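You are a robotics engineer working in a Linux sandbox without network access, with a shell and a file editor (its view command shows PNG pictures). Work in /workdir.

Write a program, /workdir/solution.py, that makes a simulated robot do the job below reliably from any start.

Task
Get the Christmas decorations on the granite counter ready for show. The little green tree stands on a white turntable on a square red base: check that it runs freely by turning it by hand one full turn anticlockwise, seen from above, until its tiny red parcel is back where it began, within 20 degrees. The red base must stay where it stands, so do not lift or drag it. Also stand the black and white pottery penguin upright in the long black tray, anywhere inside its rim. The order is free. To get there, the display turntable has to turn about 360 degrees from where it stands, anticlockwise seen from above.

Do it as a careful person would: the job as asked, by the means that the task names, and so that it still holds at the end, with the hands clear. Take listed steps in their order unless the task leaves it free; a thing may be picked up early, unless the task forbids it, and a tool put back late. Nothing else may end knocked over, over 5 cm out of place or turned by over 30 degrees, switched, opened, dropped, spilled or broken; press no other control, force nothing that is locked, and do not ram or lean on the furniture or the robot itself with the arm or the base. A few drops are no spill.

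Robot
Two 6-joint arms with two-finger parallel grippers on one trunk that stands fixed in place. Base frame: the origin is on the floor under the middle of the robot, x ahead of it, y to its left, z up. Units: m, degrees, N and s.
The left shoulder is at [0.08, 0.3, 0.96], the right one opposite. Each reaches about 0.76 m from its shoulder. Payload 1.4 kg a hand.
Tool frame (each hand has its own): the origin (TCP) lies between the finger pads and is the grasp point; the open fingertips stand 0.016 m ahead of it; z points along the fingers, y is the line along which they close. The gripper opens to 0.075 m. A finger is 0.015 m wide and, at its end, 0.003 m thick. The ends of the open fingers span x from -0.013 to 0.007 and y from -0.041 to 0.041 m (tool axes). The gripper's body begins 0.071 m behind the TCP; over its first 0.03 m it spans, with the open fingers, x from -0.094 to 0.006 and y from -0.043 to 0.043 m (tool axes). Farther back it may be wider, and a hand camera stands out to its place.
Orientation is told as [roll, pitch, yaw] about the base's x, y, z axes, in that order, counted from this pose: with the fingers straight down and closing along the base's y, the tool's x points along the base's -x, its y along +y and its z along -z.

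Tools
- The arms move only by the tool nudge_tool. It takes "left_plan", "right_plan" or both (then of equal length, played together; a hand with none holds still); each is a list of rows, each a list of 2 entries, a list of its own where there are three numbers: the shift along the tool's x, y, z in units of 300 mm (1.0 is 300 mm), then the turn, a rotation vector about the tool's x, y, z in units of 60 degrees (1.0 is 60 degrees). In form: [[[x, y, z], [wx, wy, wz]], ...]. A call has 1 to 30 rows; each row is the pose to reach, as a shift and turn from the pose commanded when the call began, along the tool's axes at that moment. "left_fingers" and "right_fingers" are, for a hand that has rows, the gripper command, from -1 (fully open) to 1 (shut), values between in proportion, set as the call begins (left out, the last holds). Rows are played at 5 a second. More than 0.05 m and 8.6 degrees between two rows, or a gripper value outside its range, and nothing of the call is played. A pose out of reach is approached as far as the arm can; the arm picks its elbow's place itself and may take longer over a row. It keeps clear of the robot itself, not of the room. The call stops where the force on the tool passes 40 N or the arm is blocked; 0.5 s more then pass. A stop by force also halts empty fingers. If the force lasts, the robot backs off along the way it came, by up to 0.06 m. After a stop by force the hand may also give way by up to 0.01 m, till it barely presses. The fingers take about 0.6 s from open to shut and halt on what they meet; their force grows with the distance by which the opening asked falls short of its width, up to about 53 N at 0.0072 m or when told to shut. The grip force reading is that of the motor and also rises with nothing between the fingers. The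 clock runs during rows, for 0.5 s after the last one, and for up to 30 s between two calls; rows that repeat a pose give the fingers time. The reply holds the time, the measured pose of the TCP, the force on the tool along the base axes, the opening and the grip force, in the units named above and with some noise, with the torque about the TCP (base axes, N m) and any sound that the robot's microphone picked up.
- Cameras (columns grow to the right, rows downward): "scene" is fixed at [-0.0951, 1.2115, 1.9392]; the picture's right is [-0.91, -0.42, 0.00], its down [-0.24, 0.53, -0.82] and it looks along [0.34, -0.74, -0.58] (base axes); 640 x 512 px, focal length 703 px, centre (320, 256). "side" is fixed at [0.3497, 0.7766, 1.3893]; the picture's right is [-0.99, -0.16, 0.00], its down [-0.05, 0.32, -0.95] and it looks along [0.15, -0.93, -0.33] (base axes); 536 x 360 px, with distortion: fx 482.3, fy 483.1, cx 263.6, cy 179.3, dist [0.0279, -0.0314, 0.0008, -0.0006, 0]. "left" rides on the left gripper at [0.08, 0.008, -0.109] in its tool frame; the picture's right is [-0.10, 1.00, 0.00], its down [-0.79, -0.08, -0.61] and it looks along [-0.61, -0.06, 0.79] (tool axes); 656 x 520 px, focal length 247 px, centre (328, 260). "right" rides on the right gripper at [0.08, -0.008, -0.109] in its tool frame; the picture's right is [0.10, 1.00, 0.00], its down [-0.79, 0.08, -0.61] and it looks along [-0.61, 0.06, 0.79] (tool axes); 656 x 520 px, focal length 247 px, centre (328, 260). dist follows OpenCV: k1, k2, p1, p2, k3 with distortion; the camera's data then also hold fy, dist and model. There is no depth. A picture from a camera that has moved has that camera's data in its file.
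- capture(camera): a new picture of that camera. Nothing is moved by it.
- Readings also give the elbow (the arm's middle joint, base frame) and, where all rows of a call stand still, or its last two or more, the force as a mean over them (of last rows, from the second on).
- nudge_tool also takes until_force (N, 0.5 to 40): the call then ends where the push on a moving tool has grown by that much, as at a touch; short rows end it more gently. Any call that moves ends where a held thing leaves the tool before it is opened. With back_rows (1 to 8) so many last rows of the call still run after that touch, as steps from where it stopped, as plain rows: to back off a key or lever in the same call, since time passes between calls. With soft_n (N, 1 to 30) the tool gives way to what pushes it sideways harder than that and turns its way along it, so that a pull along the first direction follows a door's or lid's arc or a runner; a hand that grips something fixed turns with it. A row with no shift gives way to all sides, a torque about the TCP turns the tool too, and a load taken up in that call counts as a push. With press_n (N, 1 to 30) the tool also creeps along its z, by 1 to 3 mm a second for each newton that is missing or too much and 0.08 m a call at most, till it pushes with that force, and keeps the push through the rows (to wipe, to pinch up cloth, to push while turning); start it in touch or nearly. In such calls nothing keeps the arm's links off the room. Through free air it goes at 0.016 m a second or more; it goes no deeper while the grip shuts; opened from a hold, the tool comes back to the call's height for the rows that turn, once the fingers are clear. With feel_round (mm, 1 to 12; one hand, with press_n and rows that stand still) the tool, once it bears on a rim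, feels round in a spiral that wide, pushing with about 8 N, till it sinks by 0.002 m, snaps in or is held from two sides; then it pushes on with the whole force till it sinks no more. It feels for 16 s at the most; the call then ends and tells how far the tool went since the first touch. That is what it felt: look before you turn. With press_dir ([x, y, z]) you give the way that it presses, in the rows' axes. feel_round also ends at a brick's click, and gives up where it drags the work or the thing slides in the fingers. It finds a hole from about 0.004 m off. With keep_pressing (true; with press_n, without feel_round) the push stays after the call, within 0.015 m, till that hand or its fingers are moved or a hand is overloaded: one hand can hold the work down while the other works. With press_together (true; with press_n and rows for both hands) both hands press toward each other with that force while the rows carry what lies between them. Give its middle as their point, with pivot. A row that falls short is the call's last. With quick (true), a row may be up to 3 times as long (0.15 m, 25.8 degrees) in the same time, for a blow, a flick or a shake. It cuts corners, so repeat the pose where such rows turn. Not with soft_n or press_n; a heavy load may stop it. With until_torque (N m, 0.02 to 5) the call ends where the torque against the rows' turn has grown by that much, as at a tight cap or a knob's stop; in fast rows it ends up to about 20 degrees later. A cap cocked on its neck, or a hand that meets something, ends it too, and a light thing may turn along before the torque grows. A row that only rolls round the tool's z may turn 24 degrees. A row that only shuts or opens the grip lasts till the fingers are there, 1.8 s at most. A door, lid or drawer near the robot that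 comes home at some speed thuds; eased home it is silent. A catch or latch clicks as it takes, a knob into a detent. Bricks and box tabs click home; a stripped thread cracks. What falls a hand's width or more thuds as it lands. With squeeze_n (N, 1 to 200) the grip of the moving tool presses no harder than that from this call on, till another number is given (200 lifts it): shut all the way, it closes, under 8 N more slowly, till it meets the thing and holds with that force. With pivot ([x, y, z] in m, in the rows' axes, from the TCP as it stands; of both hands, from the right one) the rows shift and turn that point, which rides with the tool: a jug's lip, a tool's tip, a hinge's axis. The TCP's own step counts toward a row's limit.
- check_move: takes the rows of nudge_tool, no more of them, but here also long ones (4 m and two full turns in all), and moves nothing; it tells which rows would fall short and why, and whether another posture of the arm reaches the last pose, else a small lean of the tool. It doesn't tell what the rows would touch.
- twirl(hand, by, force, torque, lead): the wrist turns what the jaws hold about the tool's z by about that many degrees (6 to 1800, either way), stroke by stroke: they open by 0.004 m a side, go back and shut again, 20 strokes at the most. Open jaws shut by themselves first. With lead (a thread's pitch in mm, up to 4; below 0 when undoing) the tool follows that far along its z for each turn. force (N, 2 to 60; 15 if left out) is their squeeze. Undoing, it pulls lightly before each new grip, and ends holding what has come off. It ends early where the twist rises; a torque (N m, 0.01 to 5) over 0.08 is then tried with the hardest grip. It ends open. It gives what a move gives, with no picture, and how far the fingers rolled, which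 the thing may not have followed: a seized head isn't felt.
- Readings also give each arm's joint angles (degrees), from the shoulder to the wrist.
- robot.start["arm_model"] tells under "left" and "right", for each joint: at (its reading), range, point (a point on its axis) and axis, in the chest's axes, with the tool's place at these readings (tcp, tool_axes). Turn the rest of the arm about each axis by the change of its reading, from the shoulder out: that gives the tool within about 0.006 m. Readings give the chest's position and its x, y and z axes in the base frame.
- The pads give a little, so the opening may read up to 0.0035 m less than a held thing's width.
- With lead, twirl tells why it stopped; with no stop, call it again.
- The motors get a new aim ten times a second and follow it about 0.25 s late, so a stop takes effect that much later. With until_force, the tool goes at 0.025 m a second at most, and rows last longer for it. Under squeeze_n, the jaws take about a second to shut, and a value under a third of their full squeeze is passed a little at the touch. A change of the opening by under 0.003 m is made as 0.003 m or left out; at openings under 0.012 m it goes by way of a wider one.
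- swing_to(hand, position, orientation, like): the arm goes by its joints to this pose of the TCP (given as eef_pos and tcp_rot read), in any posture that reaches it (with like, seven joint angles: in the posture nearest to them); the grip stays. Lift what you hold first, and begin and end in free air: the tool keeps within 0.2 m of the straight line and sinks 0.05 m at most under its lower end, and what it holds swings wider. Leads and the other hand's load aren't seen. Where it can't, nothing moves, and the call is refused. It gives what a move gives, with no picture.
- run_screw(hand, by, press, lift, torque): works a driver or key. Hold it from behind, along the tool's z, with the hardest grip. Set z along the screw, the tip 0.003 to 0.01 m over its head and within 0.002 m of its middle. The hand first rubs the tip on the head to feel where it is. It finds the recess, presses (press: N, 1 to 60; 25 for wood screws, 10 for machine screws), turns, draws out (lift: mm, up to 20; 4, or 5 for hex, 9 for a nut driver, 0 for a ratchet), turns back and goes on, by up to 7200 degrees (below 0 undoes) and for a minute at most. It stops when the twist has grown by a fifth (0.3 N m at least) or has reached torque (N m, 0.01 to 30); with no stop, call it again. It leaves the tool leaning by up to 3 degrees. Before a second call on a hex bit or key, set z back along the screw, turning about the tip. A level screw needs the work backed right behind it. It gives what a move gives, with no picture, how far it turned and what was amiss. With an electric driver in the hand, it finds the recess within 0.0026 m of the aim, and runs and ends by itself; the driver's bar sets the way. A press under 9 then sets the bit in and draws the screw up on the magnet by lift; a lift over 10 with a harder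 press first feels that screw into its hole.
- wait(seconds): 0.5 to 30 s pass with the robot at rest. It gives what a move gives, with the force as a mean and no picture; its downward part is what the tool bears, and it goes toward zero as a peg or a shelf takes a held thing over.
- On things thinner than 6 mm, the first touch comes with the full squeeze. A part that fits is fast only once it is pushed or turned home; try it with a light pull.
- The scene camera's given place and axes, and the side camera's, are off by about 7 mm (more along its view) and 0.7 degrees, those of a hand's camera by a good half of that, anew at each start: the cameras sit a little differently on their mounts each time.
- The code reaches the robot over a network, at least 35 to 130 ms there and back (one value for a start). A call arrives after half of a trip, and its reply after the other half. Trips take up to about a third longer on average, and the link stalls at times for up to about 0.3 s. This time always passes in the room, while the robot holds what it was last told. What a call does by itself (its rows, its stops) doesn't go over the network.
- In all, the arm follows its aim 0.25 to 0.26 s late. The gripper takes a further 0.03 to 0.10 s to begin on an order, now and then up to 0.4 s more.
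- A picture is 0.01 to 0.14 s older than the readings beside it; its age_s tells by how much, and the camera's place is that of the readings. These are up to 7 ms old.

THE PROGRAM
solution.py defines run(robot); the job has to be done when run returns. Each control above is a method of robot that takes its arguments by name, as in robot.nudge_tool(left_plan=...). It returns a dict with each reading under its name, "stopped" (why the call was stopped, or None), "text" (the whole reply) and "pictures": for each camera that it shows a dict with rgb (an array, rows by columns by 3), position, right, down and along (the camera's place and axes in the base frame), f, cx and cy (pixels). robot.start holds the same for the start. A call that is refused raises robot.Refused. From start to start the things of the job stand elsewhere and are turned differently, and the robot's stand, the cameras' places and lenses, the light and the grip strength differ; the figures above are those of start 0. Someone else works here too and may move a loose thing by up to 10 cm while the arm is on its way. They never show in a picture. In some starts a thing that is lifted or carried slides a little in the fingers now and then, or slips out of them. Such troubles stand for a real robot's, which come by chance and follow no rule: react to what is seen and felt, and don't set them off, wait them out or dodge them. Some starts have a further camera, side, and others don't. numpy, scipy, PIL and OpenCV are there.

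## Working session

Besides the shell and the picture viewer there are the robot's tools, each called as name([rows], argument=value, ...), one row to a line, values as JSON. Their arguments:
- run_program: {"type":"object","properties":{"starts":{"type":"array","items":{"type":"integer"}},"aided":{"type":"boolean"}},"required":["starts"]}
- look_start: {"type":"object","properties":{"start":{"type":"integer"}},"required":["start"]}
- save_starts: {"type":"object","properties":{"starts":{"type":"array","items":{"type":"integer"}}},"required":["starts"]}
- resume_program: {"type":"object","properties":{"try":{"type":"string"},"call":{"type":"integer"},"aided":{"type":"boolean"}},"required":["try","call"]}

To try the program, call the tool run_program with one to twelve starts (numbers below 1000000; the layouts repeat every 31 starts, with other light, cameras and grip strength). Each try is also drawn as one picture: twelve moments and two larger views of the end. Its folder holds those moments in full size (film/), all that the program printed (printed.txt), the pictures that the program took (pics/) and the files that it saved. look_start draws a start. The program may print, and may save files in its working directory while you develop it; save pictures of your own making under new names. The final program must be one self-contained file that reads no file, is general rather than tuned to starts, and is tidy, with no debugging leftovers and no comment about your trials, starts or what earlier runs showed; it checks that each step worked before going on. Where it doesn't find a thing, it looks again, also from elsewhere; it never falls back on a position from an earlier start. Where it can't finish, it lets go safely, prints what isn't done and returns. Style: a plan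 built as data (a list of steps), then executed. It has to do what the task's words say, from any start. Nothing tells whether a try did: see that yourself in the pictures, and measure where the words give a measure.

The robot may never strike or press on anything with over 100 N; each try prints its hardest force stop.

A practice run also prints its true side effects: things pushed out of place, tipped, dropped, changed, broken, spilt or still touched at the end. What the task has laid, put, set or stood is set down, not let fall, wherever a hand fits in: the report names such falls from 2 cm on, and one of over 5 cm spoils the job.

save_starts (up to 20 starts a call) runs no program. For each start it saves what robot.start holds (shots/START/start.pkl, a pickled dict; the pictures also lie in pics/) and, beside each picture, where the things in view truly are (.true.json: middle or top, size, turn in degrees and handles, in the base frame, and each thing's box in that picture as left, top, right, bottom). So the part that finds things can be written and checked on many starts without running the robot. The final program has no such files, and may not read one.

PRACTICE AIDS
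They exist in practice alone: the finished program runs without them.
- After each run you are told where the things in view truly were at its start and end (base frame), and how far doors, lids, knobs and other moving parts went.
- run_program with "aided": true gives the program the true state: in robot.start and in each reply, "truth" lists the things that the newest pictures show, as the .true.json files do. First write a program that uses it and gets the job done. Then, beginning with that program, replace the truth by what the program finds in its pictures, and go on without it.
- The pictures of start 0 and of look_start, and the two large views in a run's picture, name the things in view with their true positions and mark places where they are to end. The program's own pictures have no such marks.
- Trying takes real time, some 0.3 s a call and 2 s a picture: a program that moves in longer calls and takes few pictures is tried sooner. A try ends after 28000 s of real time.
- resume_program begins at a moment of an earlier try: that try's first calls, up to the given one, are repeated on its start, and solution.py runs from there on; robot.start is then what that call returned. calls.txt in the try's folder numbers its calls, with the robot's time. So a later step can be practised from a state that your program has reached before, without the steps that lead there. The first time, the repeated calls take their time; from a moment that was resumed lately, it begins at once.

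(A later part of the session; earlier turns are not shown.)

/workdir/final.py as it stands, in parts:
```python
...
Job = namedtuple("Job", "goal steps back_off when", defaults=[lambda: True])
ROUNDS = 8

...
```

```bash
cd /workdir; cat src/f_penguin.py
```

```text
# ---------------------------------------------------------------- moving the penguin

# short: by how much the pads stop short of the head's middle; sides: how far from it each open finger is
Grasp = namedtuple("Grasp", "arm azimuth dip short sides roll", defaults=[0])


def gap(thing, pose, middles, radii):
    """The least gap between some balls and the thing's blocks."""
    points, (low, high) = pose.to_local(middles)[..., None, :], np.transpose(thing.blocks, (1, 0, 2))
    outside = np.maximum(low - points, points - high)
    return ((np.linalg.norm(np.maximum(outside, 0), axis=-1) + np.minimum(outside.max(-1), 0)).min(-1) - radii).min()


class Penguin:
    """Takes the penguin by its head, carries it low over the rim and sets it down in the tray."""

    STANCE = "standing"
    WIDE = FULL_OPENING / 2             # clears the beak whichever way it points
    SIDES = [(WIDE, WIDE), (WIDE, 0.029), (0.029, WIDE), (WIDE, 0.024), (0.024, WIDE), (0.026, 0.026)]
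    DIPS = [22, 19, 16, 13, 10, 7, 4, 1, -2, -5]
    ROLLS = [0, 35, -35]                # a rolled hand reaches farther and holds its camera higher
    LEAST_ROOM = -0.0035                # balls and blocks are a little larger than what they stand for
    SHORTS = [0.07, 0.042, 0.032, 0.026, 0.022, 0.019, 0.016, 0.013, 0.01, 0.007, 0.004, 0]
    SHORTEST_HOLD = 0.022               # a grasp that stops any shorter can't hold, but may be worth a closer look
    BEAK_COST = 200                     # how much it counts against a grasp that a finger would bear on the beak
    SQUEEZE = 30
    SHUT = 2 * HEAD_RADIUS - 0.004      # fingers that shut no farther can't flick a slipping head away
    HOVER = 0.037                       # how far above their hold the open fingers pass over the head
    CARRY_HEIGHT = TRAY_RIM + 0.012
    SAG = np.array([0, 1.25, 0.75, 2.65, 0, 0])     # by how much each joint gives under the penguin's weight

    def __init__(self, cell):
        self.cell = cell
        self.arm = self.grasp = None
        self.penguin = self.tray = None
        self.neighbours = {}
        self.spot, self.failed = np.zeros(3), []    # the penguin's place by the tray, and the grasps that failed there
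        self.origin = self.goal = self.in_hand = self.level_hand = None
        self.close_by = self.missing = self.slipped = False

    # ---- choosing the grasp

    def fingers_round(self, grasp):
        """The tool's pose with the head between the open fingers; a level hand takes it a little higher."""
        R = self.penguin.squared().R @ pointing(grasp.azimuth, grasp.dip) @ yaw(grasp.roll)
        head = PAD + [np.interp(grasp.dip, [7, 16], [0.007, 0]), np.subtract(*grasp.sides) / 2, grasp.short]
        return Pose(self.penguin.to_base(HEAD) - R @ head, R)

    def way_in(self, grasp):
        """The stages before the hold, as shifts from it: the hand comes in high, wide of its tight side, and then down."""
        wide = grasp.sides[1] - grasp.sides[0]
        stages = np.array([[-0.11, wide, 0.06], [-0.05, wide, self.HOVER], [0, wide, self.HOVER], [0, 0, self.HOVER]])
        return stages @ (self.penguin.squared().R @ banked(grasp.azimuth, grasp.roll)).T

    def place(self, grasp):
        """Where the way back from the grasp crosses the tray's middle line, but well clear of its ends."""
        start, way = self.tray.to_local(self.penguin.p), heading(grasp.azimuth) @ self.tray.R
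        return self.tray.to_base([np.clip(start[0] - start[1] * way[0] / way[1], -0.11, 0.11), 0, TRAY_FLOOR])

    def way_out(self, grasp):
        across = self.place(grasp) - self.penguin.p
        return np.array([share * across + self.CARRY_HEIGHT * UP for share in np.linspace(0.2, 1, 5)] + [across])

    def obstacles(self):
        counter = self.tray.squared()
        return [(TRAY, self.tray)] + [(thing, counter.carrying(pose)) for thing, pose in self.neighbours.values()]

    def gaps(self, grasp):
        """Each obstacle, with the room that the hand has by it on its way in and out, and the room that the penguin has."""
        finger = FINGER_BALLS + [0, sum(grasp.sides) / 2, 0, 0]
        balls = np.vstack([finger, finger * [1, -1, 1, 1], BODY_BALLS, SIGHT_BALLS])
        stages = [*self.way_in(grasp), np.zeros(3)]
        way_in, way_out = np.linspace(stages[:-1], stages[1:], 5).reshape(-1, 3), self.way_out(grasp)
        hand = self.fingers_round(grasp).to_base(balls[:, :3]) + np.vstack([way_in, way_out])[:, None]
        load = self.penguin.p + 0.04 * UP + way_out
        return [(thing, gap(thing, pose, hand, balls[:, 3]), gap(thing, pose, load, 0.032))
                for thing, pose in self.obstacles()]

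    def in_reach(self, grasp):
        pose = self.fingers_round(grasp)
        return grasp.arm.reaches(pose.shifted(max(0.005 - grasp.short, 0) * heading(grasp.arm.azimuth_to(pose.p))))

    def grasps_from(self, arm, azimuth, sides):
        """The deepest grasp within reach at each dip, down to a dip that takes in the whole head."""
        grasps = []
        for roll in self.ROLLS:
            for dip in self.DIPS:
                ever_deeper = (Grasp(arm, azimuth, dip, short, sides, roll) for short in self.SHORTS)
                deepest = list(takewhile(self.in_reach, ever_deeper))[-1:]
                grasps += deepest
                if deepest and deepest[0].short == 0:
                    break
        return grasps

    def drawback(self, grasp):
        """Grows as a grasp gets tight for room, narrow, stretched, slanted, close to the beak or like one that failed."""
        pose, gaps = self.fingers_round(grasp), self.gaps(grasp)
        if min(hand for _, hand, _ in gaps) < self.LEAST_ROOM:
            return np.inf
        room = sum(2000 * max(0.01 - hand, 0) + 100 * max(0.03 - hand, 0) + 700 * max(-load, 0) for _, hand, load in gaps)
        narrow = 30000 * np.sum(np.subtract(self.WIDE, grasp.sides) ** 2)
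        short = np.interp(grasp.short, [0, 0.013, 0.019, self.SHORTEST_HOLD, self.SHORTS[0]], [0, 9, 30, 60, 780])
        stretch = short - 0.2 * grasp.dip + 20 * np.linalg.norm(pose.p - grasp.arm.pivots[0])
        slant = 0.05 * abs(grasp.azimuth) + 0.05 * abs(grasp.azimuth - grasp.arm.azimuth_to(pose.p))
        roll = 0.6 * abs(grasp.roll) + 15 * (self.close_by and grasp.roll != self.grasp.roll)
        _, aside, ahead = (self.penguin.R @ (BEAK_TIP - HEAD)) @ pose.R
        pinched, brushed = np.maximum(abs(aside) - np.array([HEAD_RADIUS, grasp.sides[int(aside > 0)] - 0.003]), 0)
        beak = (self.BEAK_COST * pinched + 400 * brushed) * (ahead + grasp.short < PAD_CORNER[2])
        alike = [max(15 - abs(grasp.azimuth - other.azimuth) - 2 * abs(grasp.dip - other.dip), 0)
                 for other in self.failed if other.arm is grasp.arm]
        return room + narrow + stretch + slant + roll + beak + sum(alike) + 6 * len(alike) ** 3

    def choose_grasp(self, arms, azimuths=range(-42, 43, 6), openings=SIDES):
        """Take up the best grasp within reach, and tell whether there is one."""
        ways = [way for arm in arms for azimuth in azimuths for way in self.grasps_from(arm, azimuth, openings[0])]
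        best = min((way._replace(sides=sides) for way in ways for sides in openings), key=self.drawback, default=None)
        if best is None or self.drawback(best) == np.inf:
            return False
        self.grasp, self.arm = best, best.arm
        return True

    def take_in(self, view, penguin, tray):
        """Note where everything stands; a neighbour that this picture doesn't show keeps its place by the tray."""
        counter = tray.squared()
        self.tray, self.penguin = tray, penguin
        if np.linalg.norm(counter.to_local(self.penguin.p) - self.spot) > 0.04:
            self.spot, self.failed = counter.to_local(self.penguin.p), []
        for thing, pose in ((DISPLAY, find(view, DISPLAY)), (POST, post_near(view, counter, self.penguin.p))):
            if pose is not None:
                self.neighbours[thing.name] = thing, counter.inverse().carrying(pose)

    def near_lookout(self):
        middle = (self.tray.p + self.place(self.grasp)) / 2
        azimuth = 0.6 * self.arm.azimuth_to(middle)
        lookout = Pose(middle - 0.16 * heading(azimuth) + 0.22 * UP, pointing(azimuth, LOOKOUT_DIP))
        return self.arm.within_reach(lookout, limit=0.1)

    def sight(self, view, tray):
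        penguin = find(view, PENGUIN)
        return penguin and standing_on(view, penguin, tray.squared(), 0)

    def look_over(self, arms, first=()):
        """Look from one place after another till a picture shows the tray, and the penguin within reach."""
        self.missing = True
        for view in self.cell.views(arms, first):
            tray = find(view, TRAY)
            penguin = tray and self.sight(view, tray)
            if penguin:
                self.missing = False
                self.take_in(view, penguin, tray)
                if self.choose_grasp(arms):
                    return
        raise Trouble(f"can't find the penguin {self.STANCE} within reach")

    def look(self, within):
        _, self.penguin = self.arm.look_at(PENGUIN, self.penguin, within)

    # ---- steps

    def survey(self):
        """Look over the counter, then again from closer with the hand that will take the penguin."""
        self.look_over([self.cell.right, self.cell.left])
        self.look_over([self.arm], first=[self.near_lookout()])

    def approach(self):
        """Come up over the head in stages, keeping grasp and goal in step with where the readings put the penguin."""
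        arm, first_seen, tray = self.arm, self.penguin, self.tray
        self.close_by, self.origin = True, None
        stages = [(20, 0.055 if self.failed else 0.038, [-12, -6, 0, 6, 12], np.inf),
                  (0, CLOSE, [0], np.inf), (0, 0.018, [0], self.SHORTEST_HOLD)]
        for stage, (least_dip, within, swerves, shortest) in enumerate(stages):
            grasp = self.grasp._replace(dip=max(self.grasp.dip, least_dip))
            arm.steer(self.fingers_round(grasp).shifted(self.way_in(grasp)[stage]), opening=sum(grasp.sides), pace=0.015)
            self.look(within)
            self.tray = self.penguin.squared().carrying(first_seen.squared().inverse().carrying(tray))
            if not self.choose_grasp([arm], np.add(grasp.azimuth, swerves), [grasp.sides]) or self.grasp.short > shortest:
                raise Trouble(f"the penguin is out of the {arm.side} arm's reach")
        drift = self.penguin.p - first_seen.p
        self.goal = tray.to_base(self.tray.to_local(self.place(self.grasp))) + drift * [0.7, 0.7, 1]

    def reach_head(self):
        """Lower the fingers round the head. Small steps stick and jump, so a miss is mended by coming down anew."""
        arm, aim = self.arm, self.fingers_round(self.grasp)
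        wanted = aim.to_local(self.penguin.to_base(HEAD))
        for tolerance in (0.005, 0.006, 0.007, 0.008):
            arm.steer(aim.shifted(self.way_in(self.grasp)[-1]), aim, pace=0.008)
            if np.linalg.norm(arm.within_reach(aim).p - arm.tool.p) > 0.016:
                raise Trouble("something holds the hand back")
            self.look(within=0.015)
            head = arm.tool.to_local(self.penguin.to_base(HEAD))
            off_pads = np.linalg.norm(np.maximum(head - PAD_CORNER, 0)[::2])
            if np.all(np.abs(head - wanted) < tolerance) and off_pads < 0.0095:
                self.origin = self.penguin.p
                return
            aim = aim.shifted(0.6 * arm.tool.R @ (head - wanted))
        raise Trouble("can't get the fingers round the penguin's head")

    def grip(self):
        arm = self.arm
        self.in_hand, self.level_hand = arm.tool.inverse().carrying(self.penguin), arm.tool.R
        arm.set_fingers(self.SHUT, squeeze_n=self.SQUEEZE)
        self.look_at_load()

    def lift(self):
        self.bring_foot(self.origin + self.CARRY_HEIGHT * UP, aside=0.04, below=0.006, pace=0.01)

    def carry(self):
        """Cross the rim in one even move."""
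        self.bring_foot(np.r_[self.goal[:2], self.origin[2] + self.CARRY_HEIGHT], aside=0.014, below=0.02, pace=0.022)

    def set_down(self):
        """Lower the penguin till the hand sinks no more, and let the tray take its whole weight."""
        self.arm.steer(self.hand_for(self.goal), sag=self.SAG, pace=0.006)
        self.lower()
        self.look_at_load()
        if self.penguin.p[2] - self.goal[2] > 0.011:
            raise Trouble("the penguin doesn't come to rest where it should")

    def let_go(self):
        arm = self.arm
        if self.in_hand is not None:
            arm.set_fingers(max(sum(self.grasp.sides), arm.opening + 0.012))
            self.in_hand = None
        above = arm.tool.shifted(self.HOVER * banked(self.grasp.azimuth, self.grasp.roll) @ UP)
        arm.steer(above, above.shifted(0.02 * UP - 0.06 * heading(self.grasp.azimuth)), pace=0.012)
        self.close_by = False

    def check_tray(self, margin=0.02):
        view, (penguin, tray) = self.cell.seek([PENGUIN, TRAY], [self.arm])
        penguin = standing_on(view, penguin, tray, TRAY_FLOOR)
        if penguin is None or np.any(np.abs(tray.to_local(penguin.p)[:2]) > TRAY_INSIDE - margin):
            raise Trouble("the penguin doesn't stand well inside the rim")
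        print(f"The penguin stands in the tray, {1000 * abs(tray.to_local(penguin.p)[1]):.0f} mm from its middle line.")

    def check_landing(self):
        """A penguin that has slipped out over the tray may stay there if it stands with even its feet clear of the rim."""
        self.check_tray(margin=FOOT[:, 0].max())

    def put_back(self):
        """Set the penguin down where it stood, or else straight below."""
        self.goal = self.origin
        if not attempt([self.carry]):
            self.goal = np.r_[self.penguin.p[:2], self.origin[2]]
        if self.holding():
            self.set_down()

    def withdraw(self):
        if self.close_by and self.origin is None:
            self.failed.append(self.grasp)
        if self.holding():
            attempt([self.put_back])
        self.slipped = self.in_hand is not None and not self.holding()
        if self.close_by:
            self.let_go()
        self.cell.park_all()

    # ---- the penguin in the hand

    def holding(self):
        return self.in_hand is not None and self.arm.opening > self.SHUT + 0.002

    def look_at_load(self):
        """Find how the penguin hangs in the fingers; if the picture doesn't tell, it hangs as before."""
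        if not self.holding():
            raise Trouble("the penguin is not in the fingers")
        tool = self.arm.tool
        expected = tool.carrying(self.in_hand)
        self.penguin = follow(self.arm.look(), PENGUIN, expected, shift=(0.003, 0.003, 0.006), lean=2) or expected
        self.in_hand = tool.inverse().carrying(self.penguin)

    def hand_for(self, foot):
        """The tool's pose that puts the penguin's foot there, with the hand turned as when it took hold."""
        return self.arm.within_reach(Pose(foot - self.level_hand @ self.in_hand.p, self.level_hand))

    def bring_foot(self, foot, aside, below, pace):
        """Move the penguin till its foot is seen there, or no farther aside or below than given."""
        miss = np.zeros(3)
        for _ in range(3):
            goal = self.hand_for(foot)
            self.arm.steer(goal.shifted(-miss), sag=self.SAG, pace=pace)
            miss += self.arm.tool.p - goal.p
            self.look_at_load()
            error = self.penguin.p - foot
            if np.all(np.abs(error[:2]) < aside) and -below < error[2] < 0.025:
                return
        raise Trouble("can't bring the penguin to where it has to go")

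    def lower(self):
        arm, stalls = self.arm, 0
        for _ in range(20):
            height = arm.tool.p[2]
            arm.move(arm.aim.shifted(-0.005 * UP))
            stalls = stalls + 1 if height - arm.tool.p[2] < 0.0015 else 0
            if stalls == 2:
                break
        arm.move(arm.within_reach(arm.tool))


class FallenPenguin(Penguin):
    """Takes a penguin that has toppled by its head, so lightly that it swings upright as it rises."""

    STANCE = "lying"
    SIDES = [(side, side) for side in (Penguin.WIDE, 0.032, 0.027)]
    DIPS = [72, 65, 58, 52, 47, 43, 39, 35, 31]
    LEAST_ROOM = -0.03
    SHORTS = [0.009, 0.004, 0]
    BEAK_COST = 1500
    SQUEEZE = 12

    def __init__(self, cell):
        super().__init__(cell)
        self.axis = None

    # ---- choosing the grasp

    def fingers_round(self, grasp):
        """The hand is rolled so that its fingers close across the penguin's axis."""
        _, aside, ahead = pointing(grasp.azimuth, grasp.dip).T
        across = normalised(np.cross(self.axis, ahead))
        across *= np.sign(across @ aside)
        R = np.column_stack([np.cross(across, ahead), across, ahead])
        return Pose(self.penguin.to_base(HEAD) - R @ (PAD + [0, 0, grasp.short]), R)

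    def way_in(self, grasp):
        return np.outer([-0.09, -0.065, -0.04], pointing(grasp.azimuth, grasp.dip)[:, 2])

    def place(self, grasp):
        middle = self.tray.to_local(self.penguin.to_base(HEAD / 2))
        return self.tray.to_base([np.clip(middle[0], -0.11, 0.11), 0, TRAY_FLOOR])

    def way_out(self, grasp):
        return np.array([HEAD])

    def obstacles(self):
        return super().obstacles() + [(FALLEN_PENGUIN, self.penguin)]

    def grasps_from(self, arm, azimuth, sides):
        grasps = (Grasp(arm, azimuth, dip, short, sides) for dip in self.DIPS for short in self.SHORTS)
        return [grasp for grasp in filter(self.in_reach, grasps)
                if arm.reaches(self.fingers_round(grasp).shifted(self.way_in(grasp)[0]))]

    def sight(self, view, tray):
        penguin = lying_by(view, tray)
        self.axis = penguin and penguin.R[:, 2]
        return penguin

    def look(self, within):
        """The tray is kept in step with where the readings put the penguin."""
        before, self.penguin = self.penguin, track(self.arm.look(), FALLEN_PENGUIN, self.penguin, within)
        self.tray = self.tray.shifted(self.penguin.to_base(HEAD) - before.to_base(HEAD))

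    # ---- steps

    def approach(self):
        self.close_by, self.origin = True, None
        for stage, within in zip(self.way_in(self.grasp), (0.04, CLOSE, CLOSE)):
            self.arm.steer(self.fingers_round(self.grasp).shifted(stage), opening=sum(self.grasp.sides), pace=0.015)
            self.look(within)

    def lift(self):
        """Raise the head over the tray, and choose the hand's dip by how far the penguin is seen to hang askew."""
        arm, head, place = self.arm, self.in_hand.to_base(HEAD), self.place(self.grasp)
        azimuth, self.origin = 0.6 * arm.azimuth_to(place), None
        for R in (pointing(azimuth, 38), pointing(azimuth, 0)):
            arm.steer(Pose(place + HEAD + self.CARRY_HEIGHT * UP - R @ head, R), sag=self.SAG, pace=0.012)
        view, upright = arm.look(), R.T @ yaw(azimuth + 90 - bearing(self.in_hand.R[1]))
        swings = [turn(np.radians([0, angle, 0])) @ upright for angle in range(-48, 49, 12)]
        guesses = [arm.tool.carrying(Pose(head - swing @ HEAD, swing)) for swing in swings]
        hanging = max((fit(view, PENGUIN, guess, (14, 9, 6, 4, 3, 2, 2), lean=10) for guess in guesses), key=merit)
        self.in_hand = arm.tool.inverse().carrying(hanging.pose)
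        dip = np.degrees(np.arctan2(-self.in_hand.R[2, 2], -self.in_hand.R[0, 2]))
        if hanging.quality < 0.4 or not -20 < dip < 55:
            raise Trouble("the penguin doesn't swing upright")
        self.level_hand = pointing(azimuth, np.clip(dip, 2, 42))
        self.grasp, self.origin, self.goal = self.grasp._replace(azimuth=azimuth), place, place

    def put_back(self):
        """A penguin that hasn't swung upright is laid down as it lay."""
        if self.origin is None:
            self.arm.steer(self.fingers_round(self.grasp), pace=0.012)
        else:
            super().put_back()
```

```bash
cd /workdir; sed -i 's/^ROUNDS = 8/ROUNDS = 10/' src/g_plan.py; sh mk.sh; cp final.py solution.py; cat src/a_geometry.py src/b_things.py src/d_arm.py src/e_turn.py
```

```text
"""Turn the little tree's turntable once round and stand the penguin in the tray.

The arm's own readings are only good to a few centimetres, so every contact is guided by the
camera on the same hand: the outline of each thing's shape is fitted to its picture.
Lengths are in metres and angles in degrees.
"""
from collections import namedtuple
from itertools import takewhile

import cv2
import numpy as np
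from scipy.ndimage import map_coordinates
from scipy.optimize import least_squares
from scipy.spatial.transform import Rotation


class Trouble(Exception):
    """A step did not have the result that it should have."""


# ---------------------------------------------------------------- geometry

UP = np.array([0.0, 0.0, 1.0])
FINGERS_DOWN = np.diag([-1.0, 1.0, -1.0])
PER_DEGREE = 0.005      # the shift that counts as much as a turn by one degree


class Pose(namedtuple("Pose", "p R")):
    """A frame: its origin p, and its axes as the columns of R."""

    def to_base(self, points):
        return self.p + np.asarray(points) @ self.R.T

    def to_local(self, points):
        return (np.asarray(points) - self.p) @ self.R

    def shifted(self, by):
        return Pose(self.p + by, self.R)

    def toward(self, other, share):
        return Pose(self.p + share * (other.p - self.p), turn(share * turn_between(self.R, other.R)) @ self.R)

    def distance(self, other):
        return max(np.linalg.norm(other.p - self.p), PER_DEGREE * np.degrees(np.linalg.norm(turn_between(self.R, other.R))))

    def carrying(self, inner):
        """The pose of something whose pose in this frame is `inner`."""
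        return Pose(self.to_base(inner.p), self.R @ inner.R)

    def inverse(self):
        return Pose(-self.p @ self.R, self.R.T)

    def spun(self, angle):
        """The frame, turned about its own z axis."""
        return Pose(self.p, self.R @ yaw(angle))

    def squared(self):
        """The frame, spun to face the way that the robot does."""
        return self.spun(-bearing(self.R[:, 0]))


def turn(vector):
    return Rotation.from_rotvec(vector).as_matrix()


def turn_between(first, second):
    return Rotation.from_matrix(second @ first.T).as_rotvec()


def yaw(angle):
    return turn(np.radians(angle) * UP)


def heading(angle):
    return np.array([np.cos(np.radians(angle)), np.sin(np.radians(angle)), 0.0])


def bearing(vector):
    return np.degrees(np.arctan2(vector[1], vector[0]))


def wrap(angle):
    return (angle + 180) % 360 - 180


def normalised(vectors):
    return vectors / (np.linalg.norm(vectors, axis=-1, keepdims=True) + 1e-12)


def tool_axes(angles):
    return Rotation.from_euler("xyz", angles, degrees=True).as_matrix() @ FINGERS_DOWN


def pointing(azimuth, dip):
    """Tool axes with the fingers toward azimuth, dip below the level, and the camera beneath."""
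    return tool_axes([0, dip - 90, azimuth])


def banked(azimuth, roll):
    """The axes ahead, aside and up, facing azimuth and rolled about the first."""
    return yaw(azimuth) @ turn(np.radians([roll, 0, 0]))


def lathe(profile, corners=36):
    spokes = np.array([heading(a) for a in np.arange(corners) * 360 / corners])
    return np.vstack([radius * spokes + height * UP for radius, height in profile])


def rounded_plate(half_x, half_y, radius, height):
    corners = lathe([(radius, height)], 16) @ yaw(11.25).T
    return corners + np.sign(corners) * [half_x - radius, half_y - radius, 0]


def ball(radius, height):
    angles = np.radians(np.linspace(-90, 90, 17))
    return lathe(zip(radius * np.cos(angles), height + radius * np.sin(angles)), 24)


def grid(xs, ys, zs):
    return np.array([[x, y, z] for x in xs for y in ys for z in zs], float)


def both_sides(points):
    return np.vstack([points, np.asarray(points) * [1, -1, 1]])


# ---------------------------------------------------------------- what the things look like

# parts:  convex pieces, each with the colour in which its outline shows; on one axis, later ones hide earlier ones
# probes: points that must (True) or must not (False) have a colour; those of a round thing
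#         are given with x along the line of sight
# anchor: a point that has the first probes' colour, and the pixel stride of the search for it
# repeat: the turn about its axis after which the thing's outline is the same again
# blocks: boxes, by two opposite corners, that the hand has to keep out of
Thing = namedtuple("Thing", "name parts probes anchor stride round repeat blocks")

COUNTER_HEIGHT = 0.934
COUNTER_TOP = grid(np.linspace(0.58, 0.8, 16), np.linspace(-0.3, 0.5, 60), [COUNTER_HEIGHT])

DISC_TOP = 0.0578
DISC = lathe([(0.055, 0.052), (0.055, DISC_TOP)], 48)
CONES = [(0.0328, 0.0696, 0.125), (0.026, 0.0997, 0.1435), (0.0173, 0.1276, 0.160)]  # radius, foot, tip
TREE = [lathe([(radius, foot), (0, tip)], 48) for radius, foot, tip in CONES]
RED_BASE = np.vstack([rounded_plate(0.0594, 0.0594, 0.003, 0.0082), rounded_plate(0.0594, 0.0594, 0.003, 0.047),
                      rounded_plate(0.0585, 0.0585, 0.0021, 0.0491), rounded_plate(0.0565, 0.0565, 0.0005, 0.05)])
DISPLAY = Thing(
    "tree display",
    parts=[(RED_BASE, "red"), (DISC, "white")] + [(cone, "green") for cone in TREE],
    probes=[(both_sides([[0, 0.021, 0.076], [0, 0.008, 0.085], [0, 0.015, 0.105], [0, 0.008, 0.133]]), "green", True),
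            (both_sides([[0, 0.042, 0.085], [0, 0.034, 0.11], [0, 0.023, 0.14], [0, 0.004, 0.175]]), "green", False),
            (grid([-0.058], [-0.04, 0, 0.04], [0.015, 0.035]), "red", True),
            (grid([-0.046], [-0.012, 0, 0.012], [DISC_TOP]), "red", False),
            (grid([-0.046], [-0.012, 0, 0.012], [DISC_TOP]), "green", False)],
    anchor=[0, 0, 0.09], stride=4, round=True, repeat=90,
    blocks=[([-half, -half, 0], [half, half, top]) for half, top in ((0.072, 0.08), (0.042, 0.12), (0.028, 0.17))])

# The parcels' corners, in the turntable's frame with the red one on its x axis.
PARCELS = {"red": grid([0.0315, 0.045], [-0.006, 0.006], [DISC_TOP, 0.0695]),
           "gold": grid([-0.028, -0.018], [0.030, 0.040], [DISC_TOP, 0.0665])}

# The penguin faces along its x axis.
HEAD_RADIUS = 0.0202
HEAD = np.array([0, 0, 0.1008])
BEAK_TIP = np.array([0.033, 0, 0.0995])
BEAK = np.vstack([grid([0.02], [-0.004, 0.004], [0.0955, 0.1035]), BEAK_TIP])
BODY = lathe([(0.0225, 0), (0.0278, 0.008), (0.0295, 0.02), (0.0303, 0.04),
              (0.0278, 0.055), (0.0254, 0.068), (0.0189, 0.083)])
BELLY = both_sides([[0.0252, 0.0102, 0.0626], [0.0276, 0.015, 0.0387], [0.0293, 0.0079, 0.0204],
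                    [0.0279, 0.003, 0.0656], [0.0338, 0.003, 0.0403], [0.0305, 0.003, 0.0193]])
WING = np.vstack([lathe([(1, 0)], 8) * size + middle for size, middle in (
    ([0.0027, 0.002, 0], [0, 0.0258, 0.0735]), ([0.0033, 0.0013, 0], [0, 0.038, 0.0512]),
    ([0.0027, 0.0029, 0], [0, 0.0365, 0.028]))])
FOOT = grid([0.014, 0.036], [0.005, 0.02], [0.0015, 0.0065])
SCARF = lathe([(0.0224, 0.081), (0.0224, 0.0881), (0.017, 0.0881)], 24).reshape(3, 24, 3)[:, :4].reshape(-1, 3)
PENGUIN = Thing(
    "penguin",
    parts=[(BODY, "glossy"), (ball(HEAD_RADIUS, HEAD[2]), "glossy"), (WING, "glossy"), (WING * [1, -1, 1], "glossy"),
           (BELLY, "white"), (BEAK, None), (FOOT, None), (FOOT * [1, -1, 1], None)]
    + [(SCARF @ yaw(angle).T, "red") for angle in range(0, 360, 45)],
    probes=[(both_sides([[-0.021, 0.004, 0.0835], [-0.017, 0.012, 0.0835], [-0.011, 0.017, 0.0835],
                         [-0.006, 0.0195, 0.0845]]), "red", True),
            (both_sides([[0, 0.025, 0.0845], [0, 0.028, 0.0845]]), "red", False),
            (both_sides([[-0.022, 0.01, 0.071], [-0.016, 0.006, 0.098]]), "red", False),
            (both_sides([[0, 0.012, 0.1], [0, 0.007, 0.112]]), "pied", True),
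            (grid([0], [-0.018, 0, 0.018], [0.02, 0.035, 0.05]), "pied", True),
            (both_sides([[0, 0.004, 0.131], [0, 0.021, 0.12], [0, 0.028, 0.1], [0, 0.035, 0.085],
                         [0, 0.046, 0.06], [0, 0.04, 0.015]]), "pied", False)],
    anchor=[-0.021, 0, 0.0835], stride=2, round=True, repeat=360, blocks=[])

# Lying in the black tray it has next to no outline, and is known by its scarf, belly, feet and beak.
FALLEN_PENGUIN = PENGUIN._replace(
    name="fallen penguin",
    parts=[(points, colour or "orange") for points, colour in PENGUIN.parts],
    blocks=[([-0.033, -0.036, 0], [0.036, 0.036, 0.06])])

TRAY_FLOOR, TRAY_RIM = 0.004, 0.022
TRAY_INSIDE = np.array([0.193, 0.053])
TRAY = Thing(
    "tray",
    parts=[(np.vstack([rounded_plate(0.194, 0.055, 0.014, 0.001), rounded_plate(0.2, 0.06, 0.02, 0.02),
                       rounded_plate(0.2, 0.06, 0.02, TRAY_RIM)]), "black")],
    probes=[(grid(np.linspace(-0.15, 0.15, 5), [-0.025, 0.025], [0.011]), "black", True),
            (grid(np.linspace(-0.18, 0.18, 7), [-0.05, 0.05], [0.011]), "black", True),
            (grid([-0.185, 0.185], [-0.04, 0, 0.04], [0.011]), "black", True),
            (grid(np.linspace(-0.18, 0.18, 9), [-0.09], [0.011]), "black", False),
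            (grid(np.linspace(-0.18, 0.18, 9), [0.09], [0.011]), "black", False),
            (grid([-0.23, 0.23], [-0.04, 0, 0.04], [0.011]), "black", False)],
    anchor=[0, 0, 0.011], stride=7, round=False, repeat=180,
    blocks=[([-1, -1, -1], [1, 1, 0]), ([-0.2, -0.06, 0], [0.2, 0.06, TRAY_FLOOR]),
            ([-0.208, -0.068, 0], [0.208, -0.045, TRAY_RIM]), ([-0.208, 0.045, 0], [0.208, 0.068, TRAY_RIM]),
            ([-0.208, -0.068, 0], [-0.185, 0.068, TRAY_RIM]), ([0.185, -0.068, 0], [0.208, 0.068, TRAY_RIM])])

# The front of an upright that divides the shelves behind the tray; its x axis points into them.
POST_SIDE = 0.0235
POST = Thing(
    "shelves' post",
    parts=[(grid([0], [-POST_SIDE, POST_SIDE], [0, 0.32]), "wood")],
    probes=[(grid([0], [-0.016, 0, 0.016], [0.008, 0.02, 0.04, 0.08, 0.14, 0.2]), "wood", True),
            (grid([0], [-0.034], [0.015, 0.05, 0.09, 0.14, 0.2]), "wood", False),
            (grid([0], [0.034], [0.015, 0.05, 0.09, 0.14, 0.2]), "wood", False),
            (grid([0], [-0.016, 0, 0.016], [-0.008, -0.02]), "wood", False)],
    anchor=[0, 0, 0.04], stride=4, round=False, repeat=360, blocks=[([-0.008, -POST_SIDE, 0], [0.3, POST_SIDE, 0.4])])

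# A finger's outline as its hand's camera sees it, in the tool frame with the gripper shut.
FINGER_EDGE = np.array([[-0.0399, 0, -0.0348], [-0.0177, 0, 0.0001], [-0.0049, 0, 0.0144], [0.0053, 0, 0.0142],
                        [0.0069, 0.0021, 0.0133], [0.0084, 0.0061, -0.0159], [0.0089, 0.0202, -0.0508]])
FINGER = np.vstack([FINGER_EDGE, grid([-0.06, 0.011], [0, 0.028], [-0.062])])
GRIPPER_BODY = grid([-0.094, 0.012], [-0.045, 0.045], [-0.058, -0.14])
PAD = np.array([-0.003, 0, 0.001])      # the middle of the finger pads
PAD_CORNER = FINGER_EDGE[3]             # their foremost corner on the camera's side

# The hand as balls, each a middle and a radius: one finger of the shut gripper; the body with the wrist,
# the body's corners and the camera; and the camera's line of sight to what is between the fingers.
FINGER_BALLS = np.array([[0, 0, 0.012, 0.004], [0, 0, -0.002, 0.005], [0, 0, -0.016, 0.007],
                         [-0.008, 0, -0.033, 0.013], [-0.015, 0, -0.051, 0.02], [-0.015, 0, -0.062, 0.02]])
BODY_BALLS = np.array([[-0.04, 0, -0.09, 0.048], [-0.03, 0, -0.16, 0.05], [-0.03, 0, -0.23, 0.05]]
                      + [[x, side * y, z, radius] for side in (1, -1) for x, y, z, radius in
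                         ((0, 0.032, -0.085, 0.016), (-0.078, 0.032, -0.085, 0.016), (0.085, 0.008, -0.115, 0.02))])
SIGHT_BALLS = np.linspace([0.07, 0, -0.095, 0.003], [0.03, 0, -0.03, 0.012], 4)


# ---------------------------------------------------------------- the arms

FULL_OPENING = 0.075
JOINTS = [0, 1, 3, 4, 5, 6]     # the readings that belong to the six joints
STRAIGHTEST_ELBOW = 30          # any straighter, and the hand's height is poorly controlled
FRICTION = np.array([0.2, 0.85, 0.75, 0.6, 0.45, 0.3])     # by how much each soft joint trails its aim
LOOKOUT_DIP = 41                # shows the counter's front edge, with the fingertips above anything on it
CLOSE = 0.025                   # how far a thing may seem to shift between two looks from close by


class Arm:
    """One arm with its gripper and camera. `aim` is the pose last commanded, `tool` the one read."""

    def __init__(self, cell, side):
        self.cell, self.side = cell, side
        model = cell.readings["arm_model"][side]
        chest = np.array(cell.readings["chest position"])
        self.rest_joints = np.array(model["at"])[JOINTS]
        self.limits = np.array(model["range"])[JOINTS].T
        self.pivots = np.array(model["point"])[JOINTS] + chest
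        self.axes = normalised(np.array(model["axis"])[JOINTS])
        self.rest_tool = Pose(np.array(model["tcp"]) + chest,
                              Rotation.from_matrix(np.array(model["tool_axes"]).T).as_matrix())
        self.aim = self.tool
        self.mount = calibrate(cell.readings["pictures"][side], self.tool, self.opening)

    @property
    def tool(self):
        return Pose(np.array(self.reading("eef_pos")), tool_axes(self.reading("tcp_rot")))

    @property
    def opening(self):
        return self.reading("width")

    @property
    def joints(self):
        return np.array(self.reading("joint angles"))[JOINTS]

    def reading(self, name):
        return self.cell.readings[f"{self.side}_{name}"]

    def azimuth_to(self, point):
        return bearing(point - self.pivots[0])

    def chain(self, joints):
        """The tool's pose at these joint angles, and a point on each joint's axis and its direction."""
        link, pivots, axes = Pose(np.zeros(3), np.eye(3)), [], []
        for pivot, axis, R in zip(self.pivots, self.axes, turn(self.axes * np.radians(joints - self.rest_joints)[:, None])):
            pivots.append(link.to_base(pivot))
            axes.append(link.R @ axis)
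            link = Pose(link.to_base(pivot - R @ pivot), link.R @ R)
        return link.carrying(self.rest_tool), np.array(pivots), np.array(axes)

    def solve(self, pose):
        """Joint angles that reach the pose, or None."""
        joints = np.array([0.0, 40, 80, 0, 90, 0])
        for _ in range(40):
            tool, pivots, axes = self.chain(joints)
            error = np.r_[pose.p - tool.p, 0.2 * turn_between(tool.R, pose.R)]
            if np.linalg.norm(error) < 4e-4:
                return joints
            slope = np.hstack([np.cross(axes, tool.p - pivots), 0.2 * axes]).T
            step = np.degrees(np.linalg.solve(slope.T @ slope + 1e-4 * np.eye(6), slope.T @ error))
            joints = np.clip(joints + step * min(1, 20 / np.abs(step).max()), *self.limits)
        return None

    def postures(self, poses):
        postures = [self.solve(pose) for pose in poses]
        if any(joints is None for joints in postures):
            raise Trouble(f"the {self.side} arm can't reach where it has to go")
        return postures

    def reaches(self, *poses):
        return all(joints is not None and joints[2] > STRAIGHTEST_ELBOW for joints in map(self.solve, poses))

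    def within_reach(self, pose, limit=0.03):
        """The pose, drawn toward the shoulder by a little if it has to be."""
        for back in np.linspace(0, limit, 16):
            nearer = pose.shifted(-back * heading(self.azimuth_to(pose.p)))
            if self.reaches(nearer):
                return nearer
        return pose

    def move(self, *waypoints, opening=None, pace=0.03, **options):
        """Go straight through the waypoints, by at most `pace` a row and gently enough not to set the links swinging."""
        path = [self.aim]
        for goal in waypoints:
            start = path[-1]
            path += [start.toward(goal, share) for share in np.linspace(0, 1, int(start.distance(goal) / 0.01) + 2)[1:]]
        turns = np.abs(np.diff([self.joints, *self.postures(path[1:])], axis=0)).max(1)
        way = np.cumsum([0] + [max(a.distance(b), PER_DEGREE * angle, 1e-6) for a, b, angle in zip(path, path[1:], turns)])
        if opening is not None:
            options[self.side + "_fingers"] = float(max(1 - 2 * opening / FULL_OPENING, -1))
        calls = int(np.ceil(way[-1] / pace / 25))
        speeds = np.r_[np.convolve(np.ones(int(np.ceil(way[-1] / pace / calls))), np.ones(5)), 0]
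        for call in range(calls):
            marks = np.interp((call + np.cumsum(speeds) / speeds.sum()) * way[-1] / calls, way, np.arange(len(path)))
            self.play([path[int(mark)].toward(path[int(np.ceil(mark))], mark % 1) for mark in marks], options)

    def play(self, poses, options):
        rows = [[(self.aim.to_local(pose.p) / 0.3).tolist(),
                 (np.degrees(self.aim.R.T @ turn_between(self.aim.R, pose.R)) / 60).tolist()] for pose in poses]
        try:
            self.cell.readings = self.cell.robot.nudge_tool(**{self.side + "_plan": rows}, **options)
        except self.cell.robot.Refused as refusal:
            raise Trouble(f"a move was refused: {refusal}")
        stopped = self.cell.readings["stopped"]
        self.aim = self.tool if stopped else poses[-1]
        if stopped or np.linalg.norm(self.tool.p - self.aim.p) > 0.09:
            raise Trouble(f"the {self.side} arm fell short ({stopped or 'held back'})")

    def steer(self, *waypoints, sag=0, **options):
        """Like move, but each joint's aim leads it by as much as friction and a load will hold it back."""
        postures, aims = [self.joints, *self.postures(map(self.within_reach, waypoints))], []
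        for here, there in zip(postures, postures[1:]):
            lead = FRICTION * np.clip(2 * (there - here), -1, 1) - sag
            aims += [self.chain(joints + lead)[0] for joints in (here, there)]
        self.move(*aims, **options)

    def set_fingers(self, opening, **options):
        self.move(self.aim, opening=opening, **options)

    def look(self):
        tool, finger = self.tool, FINGER + [0, self.opening / 2, 0]
        picture = self.cell.robot.capture(camera=self.side)["pictures"][self.side]
        return View(picture, tool.carrying(self.mount),
                    [tool.to_base(solid) for solid in (finger, finger * [1, -1, 1], GRIPPER_BODY)])

    def look_at(self, thing, expected, within):
        """A new view and the thing's pose in it, which has to be near the one expected."""
        view = self.look()
        pose = follow(view, thing, expected) if within <= CLOSE else None
        pose = pose or find(view, thing, expected.p, within)
        middle = thing.anchor[2] * UP
        if pose is None or np.linalg.norm(pose.to_base(middle) - expected.to_base(middle)) > within:
            raise Trouble(f"the {thing.name} is no longer where it stood")
        return view, pose


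class Cell:
    """The robot, its newest readings, and the places from which its hands look over the counter."""

    def __init__(self, robot):
        self.robot, self.readings = robot, robot.start
        self.left, self.right = Arm(self, "left"), Arm(self, "right")
        self.raised = set()

    def parking(self, arm):
        return Pose(np.array([0.31, 0.27 if arm is self.left else -0.21, 1.0]), pointing(0, 80))

    def lookouts(self, arm):
        places = {"left": [(0.38, 0.24, 1.15, -5), (0.40, 0.12, 1.17, -20), (0.40, 0.30, 1.12, 10)],
                  "right": [(0.38, -0.17, 1.15, 12), (0.40, -0.05, 1.17, 25), (0.41, -0.18, 1.12, 0)]}
        return [Pose(np.array(place[:3]), pointing(place[3], LOOKOUT_DIP)) for place in places[arm.side]]

    def bring(self, arm, pose, opening=0):
        """Take one hand to a pose high before the counter, with the other out of its way."""
        for other in self.raised - {arm}:
            self.park(other)
        if arm not in self.raised:
            arm.move(self.parking(arm), opening=0)
            self.raised.add(arm)
        arm.move(pose, opening=opening)

    def park(self, arm):
        arm.move(self.lookouts(arm)[0], self.parking(arm))
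        self.raised.discard(arm)

    def park_all(self):
        for arm in list(self.raised):
            self.park(arm)

    def views(self, arms, first=()):
        for arm in arms:
            for lookout in [*first, *self.lookouts(arm)]:
                self.bring(arm, lookout)
                yield arm.look()

    def seek(self, things, arms, first=()):
        """Look from one place after another till one picture shows all the things."""
        for view in self.views(arms, first):
            poses = [find(view, thing) for thing in things]
            if None not in poses:
                return view, poses
        raise Trouble("can't find the " + " and the ".join(thing.name for thing in things))


# ---------------------------------------------------------------- turning the turntable

class Turntable:
    """Pinches the tree's top tier lightly and swings the hand round it, as often as a full turn takes."""

    TIER_RADIUS, TIER_HEIGHT = CONES[-1][:2]
    SQUEEZE = 10
    TOLERANCE = 5

    def __init__(self, cell):
        self.cell = cell
        self.arm = self.dip = self.span = self.end = None
        self.display = self.stand = self.first_angle = None
        self.turned = 0.0

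    def pose(self, azimuth, back=0.0):
        """The tool's pose with the tier between the pads, or that far back from it."""
        R = self.display.R @ pointing(azimuth - bearing(self.display.R[:, 0]), self.dip)
        return Pose(self.display.to_base(self.TIER_HEIGHT * UP) - back * R[:, 2], R)

    def before_tree(self, back):
        return self.arm.within_reach(self.pose(self.end, back))

    def swing(self, tool, angle, display_at_end):
        """Go round the tree, which the arm's readings put in a slightly different place from each side."""
        around = self.display.inverse().carrying(tool)
        shares = np.linspace(0, 1, int(abs(angle) / 5) + 2)[1:]
        discs = [self.display.toward(display_at_end, share).spun(share * angle) for share in shares]
        self.arm.steer(*[disc.carrying(around) for disc in discs])

    def adopt(self, display):
        """Keep the frame of the square base turned the same way from one sighting to the next."""
        before = 0 if self.display is None else bearing(self.display.R[:, 0])
        self.display = display.spun(90 * round((before - bearing(display.R[:, 0])) / 90))

    def look(self, within=CLOSE):
        view, display = self.arm.look_at(DISPLAY, self.display, within)
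        self.adopt(display)
        return view

    def find_display(self):
        _, (display,) = self.cell.seek([DISPLAY], [self.cell.left, self.cell.right])
        self.adopt(display)
        arms = [self.cell.left, self.cell.right][::1 if display.p[1] > 0 else -1]
        for self.dip, self.span in ((35, 76), (30, 76), (30, 63), (26, 63), (22, 63), (15, 47)):
            for self.arm in arms:
                middle = self.arm.azimuth_to(display.p)
                self.end = middle + self.span / 2
                if self.arm.reaches(*[self.pose(azimuth).shifted(0.026 * heading(middle))
                                      for azimuth in (self.end - self.span, self.end)]):
                    return
        raise Trouble("the turntable is out of reach")

    def reach_tree(self):
        self.cell.bring(self.arm, self.before_tree(0.13), FULL_OPENING)
        self.look(within=0.06)
        self.arm.move(self.before_tree(0.055))
        self.look()
        self.arm.move(self.pose(self.end), pace=0.012)
        self.measure(0)
        self.stand = self.display

    def measure(self, expected):
        """Update how far the disc has turned; `expected` is the change since the last measure."""
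        self.turned += expected
        angle = parcel_angle(self.look(), self.display)
        if angle is None:
            self.arm.move(self.before_tree(0.055))
            angle = parcel_angle(self.look(), self.display)
            self.arm.move(self.pose(self.end), pace=0.012)
        if angle is None:
            raise Trouble("can't make out the parcels")
        if self.first_angle is None:
            self.first_angle = angle
        self.turned += wrap(angle - self.first_angle - self.turned)

    def pinch(self):
        """Shut the fingers on the tier from both sides alike, so that the light base isn't pushed."""
        arm = self.arm
        self.look()
        aside = arm.tool.to_local(self.display.to_base(self.TIER_HEIGHT * UP))[1]
        if abs(aside) > 0.002:
            arm.move(arm.aim.shifted(aside * arm.aim.R[:, 1]))
        arm.set_fingers(0, squeeze_n=self.SQUEEZE)
        if abs(arm.opening - 2 * self.TIER_RADIUS) > 0.012:
            raise Trouble("the fingers have missed the tree's top tier")
        self.look()

    def stroke(self, angle):
        """Swing back with open fingers, pinch, and swing forward by the angle."""
        self.swing(self.pose(self.end), -angle, self.display)
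        self.pinch()
        self.swing(self.arm.tool, angle, self.stand)
        self.arm.set_fingers(FULL_OPENING)
        self.measure(angle)

    def turn_round(self):
        for _ in range(12):
            remaining = 360 - self.turned
            if abs(remaining) < self.TOLERANCE:
                return
            self.stroke(max(remaining / np.ceil(abs(remaining) / self.span), -8))
        raise Trouble(f"the turntable has turned by {self.turned:.0f} degrees")

    def check_base(self):
        shift = np.linalg.norm((self.display.p - self.stand.p)[:2])
        print(f"The turntable has turned by {self.turned:.0f} degrees, and its base has shifted by {1000 * shift:.0f} mm.")

    def withdraw(self):
        if self.arm in self.cell.raised:
            self.arm.set_fingers(FULL_OPENING)
            self.arm.steer(self.arm.tool.shifted(0.045 * UP - 0.08 * heading(bearing(self.arm.tool.R[:, 2]))), pace=0.015)
        self.cell.park_all()
```

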